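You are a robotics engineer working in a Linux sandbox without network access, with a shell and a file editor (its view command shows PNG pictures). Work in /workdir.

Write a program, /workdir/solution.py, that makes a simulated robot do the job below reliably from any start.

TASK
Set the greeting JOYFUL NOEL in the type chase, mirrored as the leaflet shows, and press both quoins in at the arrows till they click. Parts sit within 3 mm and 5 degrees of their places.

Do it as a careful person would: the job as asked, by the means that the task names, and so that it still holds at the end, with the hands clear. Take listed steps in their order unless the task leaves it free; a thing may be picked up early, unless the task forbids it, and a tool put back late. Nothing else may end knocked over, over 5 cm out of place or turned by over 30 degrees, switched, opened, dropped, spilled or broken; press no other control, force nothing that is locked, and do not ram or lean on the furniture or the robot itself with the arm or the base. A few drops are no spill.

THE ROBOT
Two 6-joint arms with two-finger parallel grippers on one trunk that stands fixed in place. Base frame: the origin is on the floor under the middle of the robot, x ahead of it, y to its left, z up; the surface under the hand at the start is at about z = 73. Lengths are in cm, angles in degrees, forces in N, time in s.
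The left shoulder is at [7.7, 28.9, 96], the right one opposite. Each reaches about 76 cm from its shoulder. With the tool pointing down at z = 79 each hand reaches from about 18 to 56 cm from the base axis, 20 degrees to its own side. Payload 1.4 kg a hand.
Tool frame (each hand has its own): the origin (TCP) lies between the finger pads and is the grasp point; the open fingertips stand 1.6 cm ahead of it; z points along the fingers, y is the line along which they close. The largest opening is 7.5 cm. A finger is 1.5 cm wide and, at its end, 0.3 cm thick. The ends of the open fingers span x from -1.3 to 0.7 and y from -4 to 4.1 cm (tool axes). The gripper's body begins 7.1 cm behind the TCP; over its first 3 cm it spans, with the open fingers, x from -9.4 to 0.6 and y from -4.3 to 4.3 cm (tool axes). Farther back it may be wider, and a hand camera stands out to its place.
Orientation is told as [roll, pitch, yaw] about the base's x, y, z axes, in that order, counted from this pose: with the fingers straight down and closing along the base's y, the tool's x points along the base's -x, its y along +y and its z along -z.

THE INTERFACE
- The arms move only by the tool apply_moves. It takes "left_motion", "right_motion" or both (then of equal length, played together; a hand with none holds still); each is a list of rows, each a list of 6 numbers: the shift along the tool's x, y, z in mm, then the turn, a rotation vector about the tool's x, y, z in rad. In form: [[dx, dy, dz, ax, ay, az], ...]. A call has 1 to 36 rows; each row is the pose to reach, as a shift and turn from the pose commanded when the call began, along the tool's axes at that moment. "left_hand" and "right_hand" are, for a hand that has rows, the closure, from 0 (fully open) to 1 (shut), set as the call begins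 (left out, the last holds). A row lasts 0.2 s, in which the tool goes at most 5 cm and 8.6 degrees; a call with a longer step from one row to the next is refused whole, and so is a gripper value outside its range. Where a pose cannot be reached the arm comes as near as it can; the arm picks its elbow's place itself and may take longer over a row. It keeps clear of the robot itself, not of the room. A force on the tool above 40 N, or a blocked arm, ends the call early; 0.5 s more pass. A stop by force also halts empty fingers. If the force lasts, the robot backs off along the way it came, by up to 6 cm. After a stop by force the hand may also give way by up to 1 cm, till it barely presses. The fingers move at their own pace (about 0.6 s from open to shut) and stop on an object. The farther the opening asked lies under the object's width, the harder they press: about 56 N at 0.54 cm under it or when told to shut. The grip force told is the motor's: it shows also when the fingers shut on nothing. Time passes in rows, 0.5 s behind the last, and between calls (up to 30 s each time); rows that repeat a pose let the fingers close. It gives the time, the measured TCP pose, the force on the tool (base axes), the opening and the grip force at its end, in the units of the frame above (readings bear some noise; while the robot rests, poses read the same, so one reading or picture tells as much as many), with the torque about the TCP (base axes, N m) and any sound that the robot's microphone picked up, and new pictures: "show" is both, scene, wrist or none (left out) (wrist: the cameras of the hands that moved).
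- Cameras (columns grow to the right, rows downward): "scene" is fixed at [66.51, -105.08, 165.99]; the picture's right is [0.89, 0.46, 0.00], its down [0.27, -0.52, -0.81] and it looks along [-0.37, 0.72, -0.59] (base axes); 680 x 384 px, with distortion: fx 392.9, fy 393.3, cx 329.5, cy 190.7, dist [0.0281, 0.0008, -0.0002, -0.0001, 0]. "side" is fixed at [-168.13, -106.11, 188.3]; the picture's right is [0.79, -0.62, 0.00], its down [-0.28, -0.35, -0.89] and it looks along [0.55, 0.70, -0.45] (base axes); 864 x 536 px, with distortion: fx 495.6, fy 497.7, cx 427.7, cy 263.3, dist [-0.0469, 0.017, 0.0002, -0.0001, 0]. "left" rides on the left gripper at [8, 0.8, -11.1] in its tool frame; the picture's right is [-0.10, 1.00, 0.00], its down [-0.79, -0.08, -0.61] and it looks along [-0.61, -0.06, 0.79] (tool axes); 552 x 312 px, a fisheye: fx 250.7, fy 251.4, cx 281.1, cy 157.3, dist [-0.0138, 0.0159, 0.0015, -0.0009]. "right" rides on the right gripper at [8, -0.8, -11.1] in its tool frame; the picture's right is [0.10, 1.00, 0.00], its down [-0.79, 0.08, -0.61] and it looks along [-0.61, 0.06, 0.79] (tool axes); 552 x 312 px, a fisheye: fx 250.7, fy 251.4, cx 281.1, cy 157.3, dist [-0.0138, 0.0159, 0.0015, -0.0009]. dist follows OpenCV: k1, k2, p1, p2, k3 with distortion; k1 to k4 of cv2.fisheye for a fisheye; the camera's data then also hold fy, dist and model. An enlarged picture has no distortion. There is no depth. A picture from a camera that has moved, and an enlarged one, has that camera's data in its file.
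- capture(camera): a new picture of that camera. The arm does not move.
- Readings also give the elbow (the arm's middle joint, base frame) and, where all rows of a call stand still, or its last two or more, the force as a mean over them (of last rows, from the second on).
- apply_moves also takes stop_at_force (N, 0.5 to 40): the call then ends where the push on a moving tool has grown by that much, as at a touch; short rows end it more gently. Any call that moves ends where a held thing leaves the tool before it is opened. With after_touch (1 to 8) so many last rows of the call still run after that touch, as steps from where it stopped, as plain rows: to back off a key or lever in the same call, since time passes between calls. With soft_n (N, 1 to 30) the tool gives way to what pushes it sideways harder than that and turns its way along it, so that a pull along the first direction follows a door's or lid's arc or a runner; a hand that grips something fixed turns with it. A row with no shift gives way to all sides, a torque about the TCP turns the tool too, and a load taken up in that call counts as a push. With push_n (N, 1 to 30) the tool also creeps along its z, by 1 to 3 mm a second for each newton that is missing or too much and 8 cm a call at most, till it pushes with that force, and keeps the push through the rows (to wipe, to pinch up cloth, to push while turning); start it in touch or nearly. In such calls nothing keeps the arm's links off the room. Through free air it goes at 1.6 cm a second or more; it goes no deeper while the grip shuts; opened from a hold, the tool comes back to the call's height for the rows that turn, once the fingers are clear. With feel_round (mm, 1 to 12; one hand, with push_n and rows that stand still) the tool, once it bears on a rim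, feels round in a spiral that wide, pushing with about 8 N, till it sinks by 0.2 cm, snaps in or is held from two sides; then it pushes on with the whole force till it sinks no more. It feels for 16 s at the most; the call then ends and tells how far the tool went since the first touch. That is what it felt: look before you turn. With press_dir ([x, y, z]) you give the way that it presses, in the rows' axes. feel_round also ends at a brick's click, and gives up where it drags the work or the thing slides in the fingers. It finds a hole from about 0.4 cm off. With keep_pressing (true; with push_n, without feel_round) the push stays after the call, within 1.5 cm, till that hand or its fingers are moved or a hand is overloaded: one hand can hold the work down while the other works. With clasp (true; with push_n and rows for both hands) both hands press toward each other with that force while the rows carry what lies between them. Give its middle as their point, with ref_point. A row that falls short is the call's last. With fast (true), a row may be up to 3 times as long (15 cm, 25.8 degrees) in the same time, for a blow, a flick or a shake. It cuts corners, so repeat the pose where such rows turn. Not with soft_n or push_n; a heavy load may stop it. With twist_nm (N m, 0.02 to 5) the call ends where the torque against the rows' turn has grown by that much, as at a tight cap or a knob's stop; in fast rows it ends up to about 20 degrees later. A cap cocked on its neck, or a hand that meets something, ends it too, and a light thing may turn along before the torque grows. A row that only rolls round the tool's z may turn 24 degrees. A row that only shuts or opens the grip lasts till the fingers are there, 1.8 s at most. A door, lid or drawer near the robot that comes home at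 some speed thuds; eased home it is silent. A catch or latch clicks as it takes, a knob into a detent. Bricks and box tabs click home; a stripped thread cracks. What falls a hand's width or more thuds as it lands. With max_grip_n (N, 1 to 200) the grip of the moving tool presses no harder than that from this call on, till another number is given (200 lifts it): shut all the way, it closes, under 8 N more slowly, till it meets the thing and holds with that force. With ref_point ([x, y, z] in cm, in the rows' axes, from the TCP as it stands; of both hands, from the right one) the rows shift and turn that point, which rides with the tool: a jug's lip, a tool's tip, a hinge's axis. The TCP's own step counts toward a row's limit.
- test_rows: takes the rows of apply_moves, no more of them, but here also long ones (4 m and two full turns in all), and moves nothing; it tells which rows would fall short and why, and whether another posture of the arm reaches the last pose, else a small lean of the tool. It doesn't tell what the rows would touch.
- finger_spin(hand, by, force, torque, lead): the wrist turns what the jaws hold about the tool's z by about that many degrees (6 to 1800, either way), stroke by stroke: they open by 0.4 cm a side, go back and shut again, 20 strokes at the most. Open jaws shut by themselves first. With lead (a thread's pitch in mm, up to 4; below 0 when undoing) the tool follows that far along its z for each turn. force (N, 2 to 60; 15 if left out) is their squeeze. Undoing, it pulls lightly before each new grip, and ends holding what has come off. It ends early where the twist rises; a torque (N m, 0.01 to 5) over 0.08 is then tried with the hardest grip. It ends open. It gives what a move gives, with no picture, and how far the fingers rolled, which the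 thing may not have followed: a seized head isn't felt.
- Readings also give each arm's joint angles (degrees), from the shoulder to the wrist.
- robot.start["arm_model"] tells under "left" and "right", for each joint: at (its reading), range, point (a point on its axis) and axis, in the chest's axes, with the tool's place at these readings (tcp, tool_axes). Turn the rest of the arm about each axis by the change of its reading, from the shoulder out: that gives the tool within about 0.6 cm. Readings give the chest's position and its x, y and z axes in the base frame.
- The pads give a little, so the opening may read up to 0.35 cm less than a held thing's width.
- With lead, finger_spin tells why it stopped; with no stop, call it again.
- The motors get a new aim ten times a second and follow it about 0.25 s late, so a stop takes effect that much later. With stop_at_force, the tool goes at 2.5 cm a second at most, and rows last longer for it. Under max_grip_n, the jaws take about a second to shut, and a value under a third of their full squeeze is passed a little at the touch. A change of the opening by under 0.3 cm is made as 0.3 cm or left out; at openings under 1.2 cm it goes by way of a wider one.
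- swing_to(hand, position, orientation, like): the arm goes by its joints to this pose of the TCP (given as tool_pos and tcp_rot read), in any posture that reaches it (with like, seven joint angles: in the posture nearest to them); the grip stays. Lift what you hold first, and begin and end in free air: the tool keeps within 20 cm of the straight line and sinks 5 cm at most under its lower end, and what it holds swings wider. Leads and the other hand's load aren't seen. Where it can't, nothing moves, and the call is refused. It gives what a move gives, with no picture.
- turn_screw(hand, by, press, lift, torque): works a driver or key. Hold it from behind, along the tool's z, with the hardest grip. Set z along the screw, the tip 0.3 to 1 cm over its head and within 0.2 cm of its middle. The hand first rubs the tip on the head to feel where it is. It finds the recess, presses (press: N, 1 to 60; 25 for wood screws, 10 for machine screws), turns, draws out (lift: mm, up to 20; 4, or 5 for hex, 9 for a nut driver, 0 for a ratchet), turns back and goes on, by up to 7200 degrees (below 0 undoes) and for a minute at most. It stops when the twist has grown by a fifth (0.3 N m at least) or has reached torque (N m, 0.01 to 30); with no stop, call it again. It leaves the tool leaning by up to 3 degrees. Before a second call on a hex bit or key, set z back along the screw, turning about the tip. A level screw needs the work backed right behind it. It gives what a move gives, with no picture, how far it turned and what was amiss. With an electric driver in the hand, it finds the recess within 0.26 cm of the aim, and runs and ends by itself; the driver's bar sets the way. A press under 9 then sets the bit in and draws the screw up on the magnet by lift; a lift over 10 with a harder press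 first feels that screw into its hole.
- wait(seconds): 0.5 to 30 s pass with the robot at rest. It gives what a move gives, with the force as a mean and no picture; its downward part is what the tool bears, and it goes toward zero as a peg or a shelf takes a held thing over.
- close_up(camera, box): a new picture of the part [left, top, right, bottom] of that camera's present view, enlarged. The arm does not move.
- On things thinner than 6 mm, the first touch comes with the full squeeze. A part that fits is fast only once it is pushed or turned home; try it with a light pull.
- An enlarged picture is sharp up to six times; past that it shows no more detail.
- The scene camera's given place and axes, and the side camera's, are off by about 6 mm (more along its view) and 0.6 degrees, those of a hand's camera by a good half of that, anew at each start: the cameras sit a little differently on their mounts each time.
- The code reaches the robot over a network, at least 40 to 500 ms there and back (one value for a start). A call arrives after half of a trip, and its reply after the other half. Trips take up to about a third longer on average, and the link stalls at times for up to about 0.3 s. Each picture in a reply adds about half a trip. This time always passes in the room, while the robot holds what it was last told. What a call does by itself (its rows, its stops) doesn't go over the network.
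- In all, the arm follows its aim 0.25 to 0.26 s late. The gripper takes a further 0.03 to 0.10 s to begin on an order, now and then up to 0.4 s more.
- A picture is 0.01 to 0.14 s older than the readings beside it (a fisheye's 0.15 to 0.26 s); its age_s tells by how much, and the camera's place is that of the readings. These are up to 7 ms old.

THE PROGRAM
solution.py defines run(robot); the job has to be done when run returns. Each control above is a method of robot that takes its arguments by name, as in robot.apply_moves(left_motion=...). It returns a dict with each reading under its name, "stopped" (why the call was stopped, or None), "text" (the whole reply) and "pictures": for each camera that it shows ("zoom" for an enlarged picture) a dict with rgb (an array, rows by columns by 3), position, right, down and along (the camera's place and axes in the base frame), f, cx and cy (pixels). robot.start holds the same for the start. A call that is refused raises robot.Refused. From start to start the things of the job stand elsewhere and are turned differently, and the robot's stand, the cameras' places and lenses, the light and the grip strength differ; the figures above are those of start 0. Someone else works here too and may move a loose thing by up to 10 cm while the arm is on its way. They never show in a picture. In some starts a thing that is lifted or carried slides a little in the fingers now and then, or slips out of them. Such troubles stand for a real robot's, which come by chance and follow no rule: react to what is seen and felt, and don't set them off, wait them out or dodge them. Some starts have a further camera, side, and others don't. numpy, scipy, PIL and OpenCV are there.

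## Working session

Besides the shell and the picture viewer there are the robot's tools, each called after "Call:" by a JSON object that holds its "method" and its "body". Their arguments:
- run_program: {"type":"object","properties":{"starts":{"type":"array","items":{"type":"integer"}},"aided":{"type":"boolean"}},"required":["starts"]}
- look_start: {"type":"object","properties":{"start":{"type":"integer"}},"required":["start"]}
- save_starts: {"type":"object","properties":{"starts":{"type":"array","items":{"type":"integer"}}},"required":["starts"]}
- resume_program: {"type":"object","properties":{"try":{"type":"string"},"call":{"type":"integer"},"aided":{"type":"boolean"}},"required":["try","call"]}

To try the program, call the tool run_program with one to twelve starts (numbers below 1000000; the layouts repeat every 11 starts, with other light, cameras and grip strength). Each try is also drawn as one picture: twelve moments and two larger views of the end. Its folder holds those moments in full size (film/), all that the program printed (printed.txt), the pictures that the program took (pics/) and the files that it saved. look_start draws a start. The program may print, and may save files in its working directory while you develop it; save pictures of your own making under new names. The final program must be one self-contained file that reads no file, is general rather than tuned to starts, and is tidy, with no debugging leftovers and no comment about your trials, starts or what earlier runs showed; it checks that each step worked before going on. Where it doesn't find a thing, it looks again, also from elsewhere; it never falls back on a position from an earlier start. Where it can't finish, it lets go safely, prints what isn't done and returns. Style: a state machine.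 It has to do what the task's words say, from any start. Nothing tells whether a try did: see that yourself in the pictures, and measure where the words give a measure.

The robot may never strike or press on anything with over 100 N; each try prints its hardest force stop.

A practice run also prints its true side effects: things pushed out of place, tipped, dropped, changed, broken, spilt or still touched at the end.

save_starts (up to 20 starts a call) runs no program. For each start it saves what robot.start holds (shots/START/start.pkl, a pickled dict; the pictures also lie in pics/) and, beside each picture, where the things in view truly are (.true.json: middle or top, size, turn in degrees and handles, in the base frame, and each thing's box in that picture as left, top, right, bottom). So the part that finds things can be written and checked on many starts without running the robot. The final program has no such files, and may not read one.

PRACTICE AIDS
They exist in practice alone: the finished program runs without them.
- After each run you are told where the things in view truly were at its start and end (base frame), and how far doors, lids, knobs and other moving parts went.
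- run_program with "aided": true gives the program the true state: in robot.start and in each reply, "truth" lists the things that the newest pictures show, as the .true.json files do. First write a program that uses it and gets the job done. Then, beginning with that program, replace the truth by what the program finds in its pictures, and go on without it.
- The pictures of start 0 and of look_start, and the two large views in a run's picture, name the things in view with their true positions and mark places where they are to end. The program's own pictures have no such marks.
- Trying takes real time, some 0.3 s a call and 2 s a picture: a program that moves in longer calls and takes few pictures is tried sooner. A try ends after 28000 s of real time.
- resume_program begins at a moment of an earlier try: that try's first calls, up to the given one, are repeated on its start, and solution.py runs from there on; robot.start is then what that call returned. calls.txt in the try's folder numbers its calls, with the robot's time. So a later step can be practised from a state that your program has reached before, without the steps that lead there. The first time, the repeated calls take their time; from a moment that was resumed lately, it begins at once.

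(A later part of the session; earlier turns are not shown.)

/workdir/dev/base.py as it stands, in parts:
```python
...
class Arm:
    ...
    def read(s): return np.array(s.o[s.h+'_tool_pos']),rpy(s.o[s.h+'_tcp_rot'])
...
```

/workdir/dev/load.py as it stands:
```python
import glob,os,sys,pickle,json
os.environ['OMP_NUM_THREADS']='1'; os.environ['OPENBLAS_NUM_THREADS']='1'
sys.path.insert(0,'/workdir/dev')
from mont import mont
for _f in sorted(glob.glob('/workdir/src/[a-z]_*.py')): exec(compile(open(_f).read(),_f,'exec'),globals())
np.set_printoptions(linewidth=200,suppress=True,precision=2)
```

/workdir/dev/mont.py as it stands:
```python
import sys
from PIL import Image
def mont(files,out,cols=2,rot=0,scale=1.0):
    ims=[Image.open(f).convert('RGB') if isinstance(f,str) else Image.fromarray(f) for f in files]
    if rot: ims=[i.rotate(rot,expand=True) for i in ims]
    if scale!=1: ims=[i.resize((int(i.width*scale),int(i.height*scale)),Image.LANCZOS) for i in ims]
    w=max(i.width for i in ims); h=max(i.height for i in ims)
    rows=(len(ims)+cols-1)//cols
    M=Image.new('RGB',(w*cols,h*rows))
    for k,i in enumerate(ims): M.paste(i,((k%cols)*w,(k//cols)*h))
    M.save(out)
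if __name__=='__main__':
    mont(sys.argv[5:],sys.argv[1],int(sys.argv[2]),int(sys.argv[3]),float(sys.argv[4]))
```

View /workdir/dev/m.png

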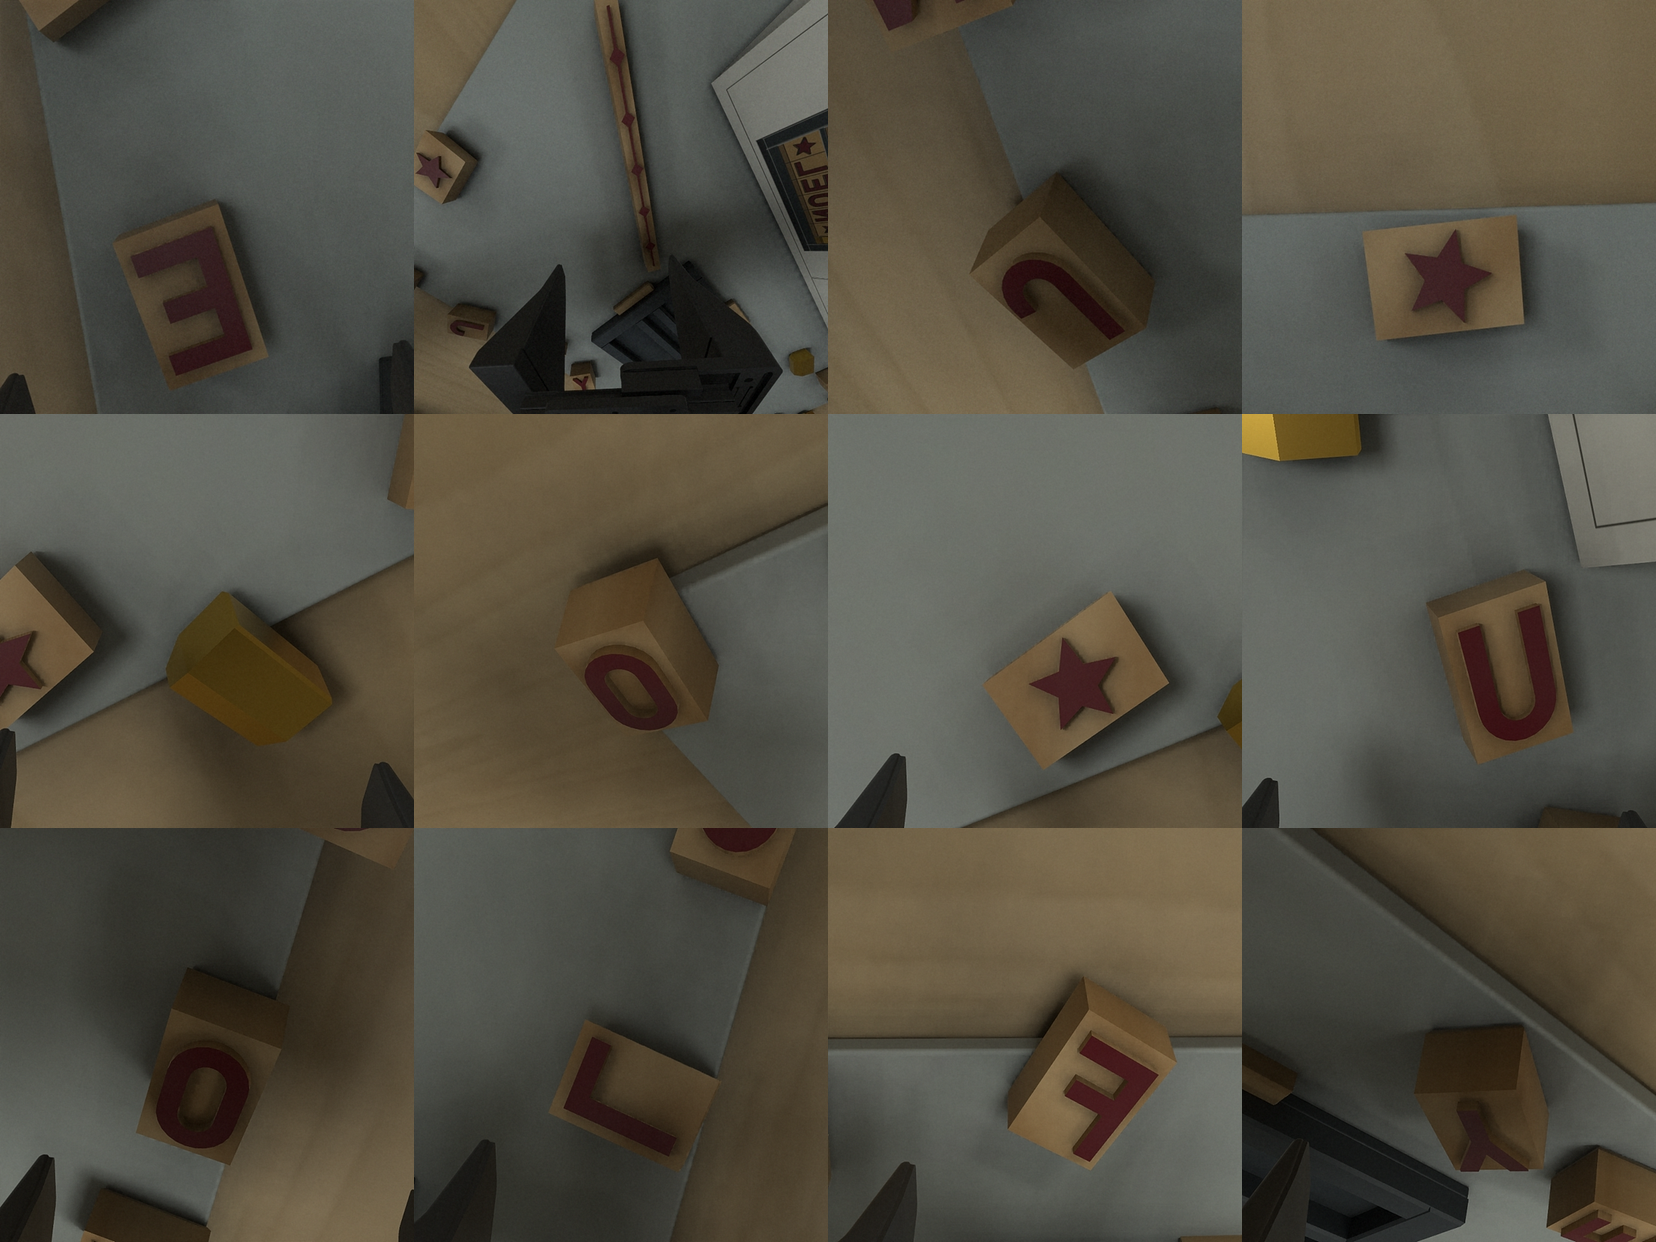

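View /workdir/start0/pics/000_scene.png

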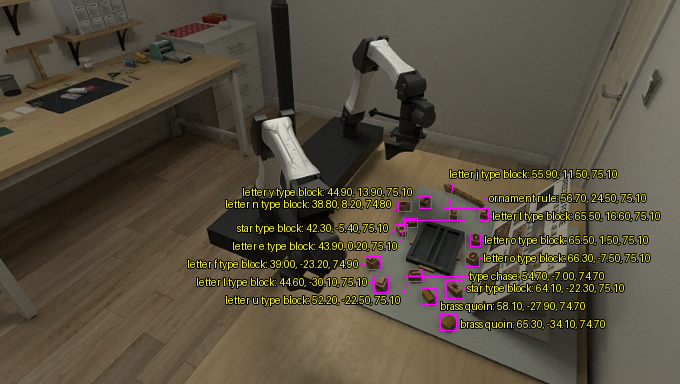

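```bash
cd /workdir; ls shots/2/pics; python -c "
import json,glob
for s in range(11):
    f=glob.glob(f'shots/{s}/pics/*scene*.true.json')[0]; t=json.load(open(f)); t=t if isinstance(t,list) else t['things']
    c=[x for x in t if 'chase' in x['name']][0]['centre']
    print(s,c,' '.join('%s(%.0f,%.0f|%.0f%s)'%(x['name'].replace('letter ','').replace(' type block','').replace('ornament ','').replace('brass ',''),x['centre'][0]-c[0],x['centre'][1]-c[1],x['yaw'],(' t%d'%x['tilt'] if x.get('tilt') else '')) for x in t if 'chase' not in x['name']))
"; python -c "
import pickle
s=pickle.load(open('/workdir/shots/2/start.pkl','rb')); print(s.keys()); print({k:v for k,v in s['pictures']['left'].items() if k!='rgb'}); print(s['text'][:1500])"
```

```text
000_left.json
000_left.png
000_left.true.json
000_right.json
000_right.png
000_right.true.json
000_scene.json
000_scene.png
000_scene.true.json
000_side.json
000_side.png
000_side.true.json
0 [54.7, -7.0, 74.7] j(1,18|15) o(12,-0|-19) y(-10,21|-12) f(-16,-16|-116 t22) u(-2,-16|-54) l(11,24|4) star(9,-15|-122) n(-16,15|98 t22) o(11,8|7) e(-11,7|120) l(-10,-23|0) star(-12,2|-138) rule(2,32|-22) quoin(3,-21|53 t90) quoin(11,-27|-22 t90)
dict_keys(['stopped', 'text', 'time', 'left_tool_pos', 'left_tcp_rot', 'left_force', 'left_torque', 'left_grip_width', 'left_grip_force', 'left_joint angles', 'left_elbow', 'right_tool_pos', 'right_tcp_rot', 'right_force', 'right_torque', 'right_grip_width', 'right_grip_force', 'right_joint angles', 'right_elbow', 'chest position', 'chest axes', 'pictures', 'arm_model'])
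{'position': array([ 25.61,  51.71, 106.65]), 'right': array([0.0947, 0.9954, 0.0162]), 'down': array([ 0.7864, -0.0849,  0.612 ]), 'along': array([ 0.6104, -0.0452, -0.7908]), 'f': 250.7, 'cx': 281.1, 'cy': 157.3, 'fy': 251.4, 'dist': array([-0.0138,  0.0159,  0.0015, -0.0009]), 'model': 'fisheye', 'age_s': 0.256}
time: 0.0
left_tool_pos: [33.72, 51.16, 95.65]
left_tcp_rot: [0.8, -0.1, 0.1]
left_force: [-0.8, 0.0, -0.1]
left_torque: [0.0, 0.01, -0.03]
left_grip_width: 7.5
left_grip_force: 0.1
left_joint angles: [-33.1, 24.7, 0.0, 79.9, 75.0, 90.6, -33.0]
left_elbow: [16.89, 37.1, 120.0]
right_tool_pos: [25.31, -47.12, 101.46]
right_tcp_rot: [-1.2, -0.1, -0.2]
right_force: [0.0, 0.3, -0.7]
right_torque: [-0.03, -0.01, -0.01]
right_grip_width: 7.5
right_grip_force: 0.1
right_joint angles: [-35.3, 4.1, 0.0, 92.5, 82.6, 90.9, -35.1]
right_elbow: [9.22, -32.22, 122.31]
chest position: [0.0, -0.01, 96.0]
chest axes: [[1.0, 0.0, 0.0], [0.0, 1.0, 0.0], [0.0, 0.0, 1.0]]Traceback (most recent call last):
  File "<string>", line 5, in <module>
    c=[x for x in t if 'chase' in x['name']][0]['centre']
      ~~~~~~~~~~~~~~~~~~~~~~~~~~~~~~~~~~~~~~^^^
IndexError: list index out of range
```

```bash
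cd /workdir; cat >> dev/load.py <<'E'
def truth(s):
    T={}
    for f in glob.glob(f'/workdir/shots/{s%11}/pics/*.true.json'):
        t=json.load(open(f)); t=t if isinstance(t,list) else t['things']
        for x in t: T[(x['name'],tuple(x['centre']))]=x
    return list(T.values())
def short(n): return n.replace('letter ','').replace(' type block','').replace('ornament ','').replace('brass ','').replace('type ','')
E
python -c "
exec(open('dev/load.py').read())
for s in range(11):
    t=truth(s); c=[x for x in t if 'chase' in x['name']]
    c=c[0]['centre'] if c else [54.7,0,0]
    print(s,len(t),c[:2],' '.join('%s(%.0f,%.0f|%.0f%s)'%(short(x['name']),x['centre'][0]-c[0],x['centre'][1]-c[1],x['yaw'],(' t%d'%x['tilt'] if x.get('tilt') else '')) for x in t if 'chase' not in x['name']))
    st=pickle.load(open(f'shots/{s}/start.pkl','rb')); print('     ',st['left_tool_pos'],st['right_tool_pos'],list(st['pictures']))
"; cat dev/e2.py dev/e3.py | head -80
```

```text
0 16 [54.7, -7.0] j(1,18|15) o(12,-0|-19) y(-10,21|-12) f(-16,-16|-116 t22) u(-2,-16|-54) l(11,24|4) star(9,-15|-122) n(-16,15|98 t22) o(11,8|7) e(-11,7|120) l(-10,-23|0) star(-12,2|-138) rule(2,32|-22) quoin(3,-21|53 t90) quoin(11,-27|-22 t90)
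      [31.76, 10.05, 95.7] [31.5, -53.72, 95.65] ['scene', 'right', 'left', 'side']
1 15 [54.7, 0] j(-16,4|-52 t22) o(-10,-10|-178) y(-8,21|-87) f(-0,-23|-29) u(-9,-22|65) l(-13,12|-62) star(-16,-28|0 t25) n(-13,-2|-118) o(7,-36|28 t15) e(-11,31|163 t18) l(8,-22|-108) star(15,24|-110) rule(3,27|-64) quoin(12,-10|-162 t90) quoin(12,-28|109 t90)
      [32.01, 53.21, 95.62] [26.72, -45.63, 101.87] ['scene', 'right', 'left', 'side']
2 15 [54.7, 0] j(-16,13|122 t25) o(-7,-27|-140) y(-13,6|162) f(1,-33|160) u(-6,-16|124) l(11,23|167) star(-16,-14|-119 t18) n(-15,27|48) o(12,-26|-100) e(-2,12|115) l(-18,-2|179 t90) star(-8,21|-96) rule(11,10|-90) quoin(9,-16|-90 t90) quoin(9,-32|118 t90)
      [33.72, 51.16, 95.65] [25.31, -47.12, 101.46] ['scene', 'right', 'left', 'side']
3 16 [54.7, 3.0] j(-8,21|-82) o(-6,-22|30) y(-12,8|-9) f(-6,-28|-71) u(12,-6|36) l(10,24|-176) star(-11,-11|-43) n(-15,27|111) o(-13,-28|48) e(-12,0|-31) l(4,-31|104) star(-7,33|168 t23) rule(6,22|-90) quoin(11,-17|58 t90) quoin(9,-30|170 t90)
      [34.43, 19.72, 95.64] [27.47, -45.0, 95.36] ['scene', 'right', 'left', 'side']
4 16 [54.7, -2.0] j(-4,35|95 t90) o(-13,-12|90) y(-12,17|73) f(11,-19|-157) u(-16,-23|-125 t21) l(11,-3|-144) star(1,-13|-96) n(-6,25|-56) o(-12,-29|127) e(0,15|23) l(-15,-0|-21) star(-11,6|-40) rule(6,22|-90) quoin(3,-21|148 t90) quoin(3,-32|-74 t90)
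      [34.74, 18.17, 95.62] [27.19, -44.72, 100.2] ['scene', 'right', 'left', 'side']
5 16 [54.7, -7.0] j(-14,21|-154) o(-14,-22|-5) y(-13,6|-34) f(-15,-6|58) u(12,-22|-4) l(-13,-14|82) star(1,-29|-77) n(-14,29|-177) o(-14,-30|-96) e(-12,13|13) l(13,-30|148) star(-2,30|-86) rule(8,20|62) quoin(10,-15|165 t90) quoin(6,-33|-90 t83)
      [32.6, 7.62, 95.7] [24.82, -47.69, 100.11] ['scene', 'right', 'left', 'side']
6 16 [54.7, 3.0] j(11,29|34) o(-13,-10|-60) y(11,-3|53) f(-18,-1|-11 t90) u(-12,6|-83) l(0,23|-117) star(-8,-30|-114) n(11,3|-92) o(2,-33|152 t17) e(-18,27|-18 t90) l(-16,-16|93 t20) star(10,21|80) rule(-4,32|6) quoin(12,-22|139 t90) quoin(10,-28|-145 t90)
      [31.44, 24.29, 95.61] [29.33, -40.92, 95.27] ['scene', 'right', 'left', 'side']
7 16 [54.7, 8.0] j(-10,34|38 t15) o(-13,-33|-130 t18) y(-18,12|153 t90) f(-15,-2|71) u(4,-34|75 t23) l(2,19|-36) star(11,-33|-30 t18) n(-1,13|104) o(11,-3|61) e(-8,20|154) l(-12,-25|-162) star(-1,31|83) rule(10,30|125) quoin(7,-17|125 t90) quoin(14,-27|-17 t90)
      [30.15, 25.72, 98.99] [30.13, -39.82, 95.14] ['scene', 'right', 'left', 'side']
8 15 [54.7, 0] j(-12,29|150) o(-16,-22|-81 t24) y(-14,35|-95) f(13,-21|-22) u(-16,-15|70 t23) l(-6,34|102) star(-3,-25|28 t19) n(-10,40|-93) o(-13,-1|-104) e(-16,5|84 t20) l(5,-25|130 t24) star(11,28|92) rule(10,36|-18) quoin(12,-4|48 t90) quoin(8,-14|-64 t90)
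      [24.53, 48.26, 99.64] [27.55, -44.1, 100.19] ['scene', 'right', 'left', 'side']
9 16 [54.7, -2.0] j(-10,22|8) o(13,-26|15) y(1,28|-164) f(-0,-24|151) u(12,4|-115) l(-14,31|10) star(-12,-35|-151 t90) n(-1,17|30) o(-16,-23|-71 t22) e(-14,10|-166) l(-11,4|67) star(-16,22|-149 t27) rule(8,20|68) quoin(10,-9|-25 t90) quoin(13,-17|176 t90)
      [30.53, 13.42, 99.22] [33.36, -20.7, 95.6] ['scene', 'right', 'left', 'side']
10 16 [54.7, -7.0] j(-6,22|-120) o(-7,-21|-147) y(-15,1|-13) f(6,-30|-60) u(-16,-18|105 t18) l(-12,9|-135) star(-1,-18|-123) n(-9,33|37 t18) o(-9,-27|-4) e(-3,28|69) l(-5,-33|174 t24) star(1,14|91) rule(6,22|-90) quoin(7,-13|-92 t90) quoin(6,-22|-170 t90)
      [30.78, 12.84, 99.13] [31.33, -53.85, 95.7] ['scene', 'right', 'left', 'side']
import cv2
def boxat(h,pic,P,half):
    d=np.array(P,float)-pic['position']; v=np.array([d@pic['right'],d@pic['down'],d@pic['along']])
    uv=cv2.fisheye.projectPoints(v.reshape(1,1,3),np.zeros(3),np.zeros(3),np.array([[pic['f'],0,pic['cx']],[0,pic['fy'],pic['cy']],[0,0,1]]),np.array(pic['dist']))[0].ravel()
    return [int(max(0,uv[0]-half)),int(max(0,uv[1]-half)),int(min(552,uv[0]+half)),int(min(312,uv[1]+half))]
def run(robot):
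    log=[]; h='right'; a=Arm(robot,h)
    def snap(box,tag):
        z=robot.close_up(camera=h,box=box); log.append(dict(h=h,tag=tag,mv={k:v for k,v in a.o.items() if k not in('pictures','truth')},pic=z['pictures']['zoom']))
    for k,(p,R) in enumerate([([54,-8,80],tool(90,8)),([56,-12,80],tool(0,28)),([53,-14,81],tool(45,12))]):
        print(ok(h,np.array(p),R))
        a.joint(np.array(p)+[-1,0,4],R); o=a.line(p,R,show='wrist'); pic=o['pictures'][h]
        snap([141,0,421,240],f'w{k}')
        for P in ([[50,-15.5,75],[54.7,-15.5,75],[59.5,-15.5,75]] if k==0 else [[49,-15.5,75],[54.7,-15.5,75],[60,-15.5,75]]):
            snap(boxat(h,pic,P,50),f'z{k}')
        a.line(a.p+[-1,0,4],a.R)
    a.joint([50,-38,82],tool(-20,5))
    for g in (0,0.3,0.55,0.8,1):
        a.line(a.p,a.R,n=4,right_hand=g)
        snap([200,60,370,230],f'f{g}')
    pickle.dump(log,open('log.pkl','wb'))
import cv2
def boxat(h,pic,P,half):
    d=np.array(P,float)-pic['position']; v=np.array([d@pic['right'],d@pic['down'],d@pic['along']])
    uv=cv2.fisheye.projectPoints(v.reshape(1,1,3),np.zeros(3),np.zeros(3),np.array([[pic['f'],0,pic['cx']],[0,pic['fy'],pic['cy']],[0,0,1]]),np.array(pic['dist']))[0].ravel()
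    return [int(max(0,uv[0]-half)),int(max(0,uv[1]-half)),int(min(552,uv[0]+half)),int(min(312,uv[1]+half))]
def run(robot):
    rng=np.random.default_rng(2); log=[]; A={h:Arm(robot,h) for h in SIDE}
    things=robot.start['truth']
    for h in SIDE: A[h].joint([28,45*SIDE[h],95],tool(0,0))
    for h in SIDE:
        a=A[h]; pic=dict(robot.start['pictures'][h])
        for t in sorted(things,key=lambda t:t['centre'][1]):
            C=np.array(t['centre'])
            if 'chase' in t['name'] or (C[1]>0)!=(h=='left'): continue
            for k in range(3):
                for tries in range(4000):
                    R=tool(rng.uniform(-150,150),rng.uniform(*[(-28,-10),(-10,15),(10,40)][k if tries<2000 else 2]),rng.uniform(-12,12))
                    an=np.radians(rng.uniform(8,24)); d=R@np.array([-np.sin(an),rng.uniform(-.05,.05),np.cos(an)]); d/=np.linalg.norm(d)
                    cam=C-d*rng.uniform(16,20); p=cam-R@[8,0,-11.1]
                    if not ok(h,p,R): continue
                    q0=ik(h,a.p,a.R)[0]; q1=ik(h,p,R)[0]
                    pts=np.array([[0,4,1.6],[0,-4,1.6],[9,0,-10],[-9,4,-6],[-9,-4,-6]])
                    W=np.array([P[0]+pts@P[1].T for P in [fk(h,q0+(q1-q0)*t) for t in np.linspace(0,1,15)]])
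                    if W[...,2].min()>78 and (W[...,0]-.3*(W[...,2]-74)).max()<69: break
                else: continue
                a.joint(p,R); o=a.line(p,R,n=2)
                pic.update(position=p+R@[8,.8*SIDE[h],-11.1],right=R@[-.0995*SIDE[h],.995,0],down=R@[-.788,-.079*SIDE[h],-.611],along=R@[-.608,-.061*SIDE[h],.792])
                z=robot.close_up(camera=h,box=boxat(h,pic,C,170 if 'rule' in t['name'] else 62))
                log.append(dict(h=h,t=t,mv={k:v for k,v in o.items() if k not in('pictures','truth')},pic=z['pictures']['zoom']))
        a.line(a.p+[-3,0,5],a.R)
        a.joint([28,45*SIDE[h],95],tool(0,0))
    pickle.dump(log,open('log.pkl','wb'))
```

```bash
cd /workdir; rm -f dev/m.png; python -c "
exec(open('dev/load.py').read())
L=pickle.load(open('runs/008_start5/log.pkl','rb'))
ims=[np.clip(e['pic']['rgb']*1.6,0,255).astype(np.uint8) for e in L[12:17]]+[np.clip(L[0]['pic']['rgb']*1.6,0,255).astype(np.uint8)]
print([(e['pic']['f'],e['pic']['cx'],e['pic']['cy']) for e in L[12:13]])
mont(ims,'dev/m.png',3,0,1)
"
```

```text
[(738.5, 262.1, 318.8)]
```

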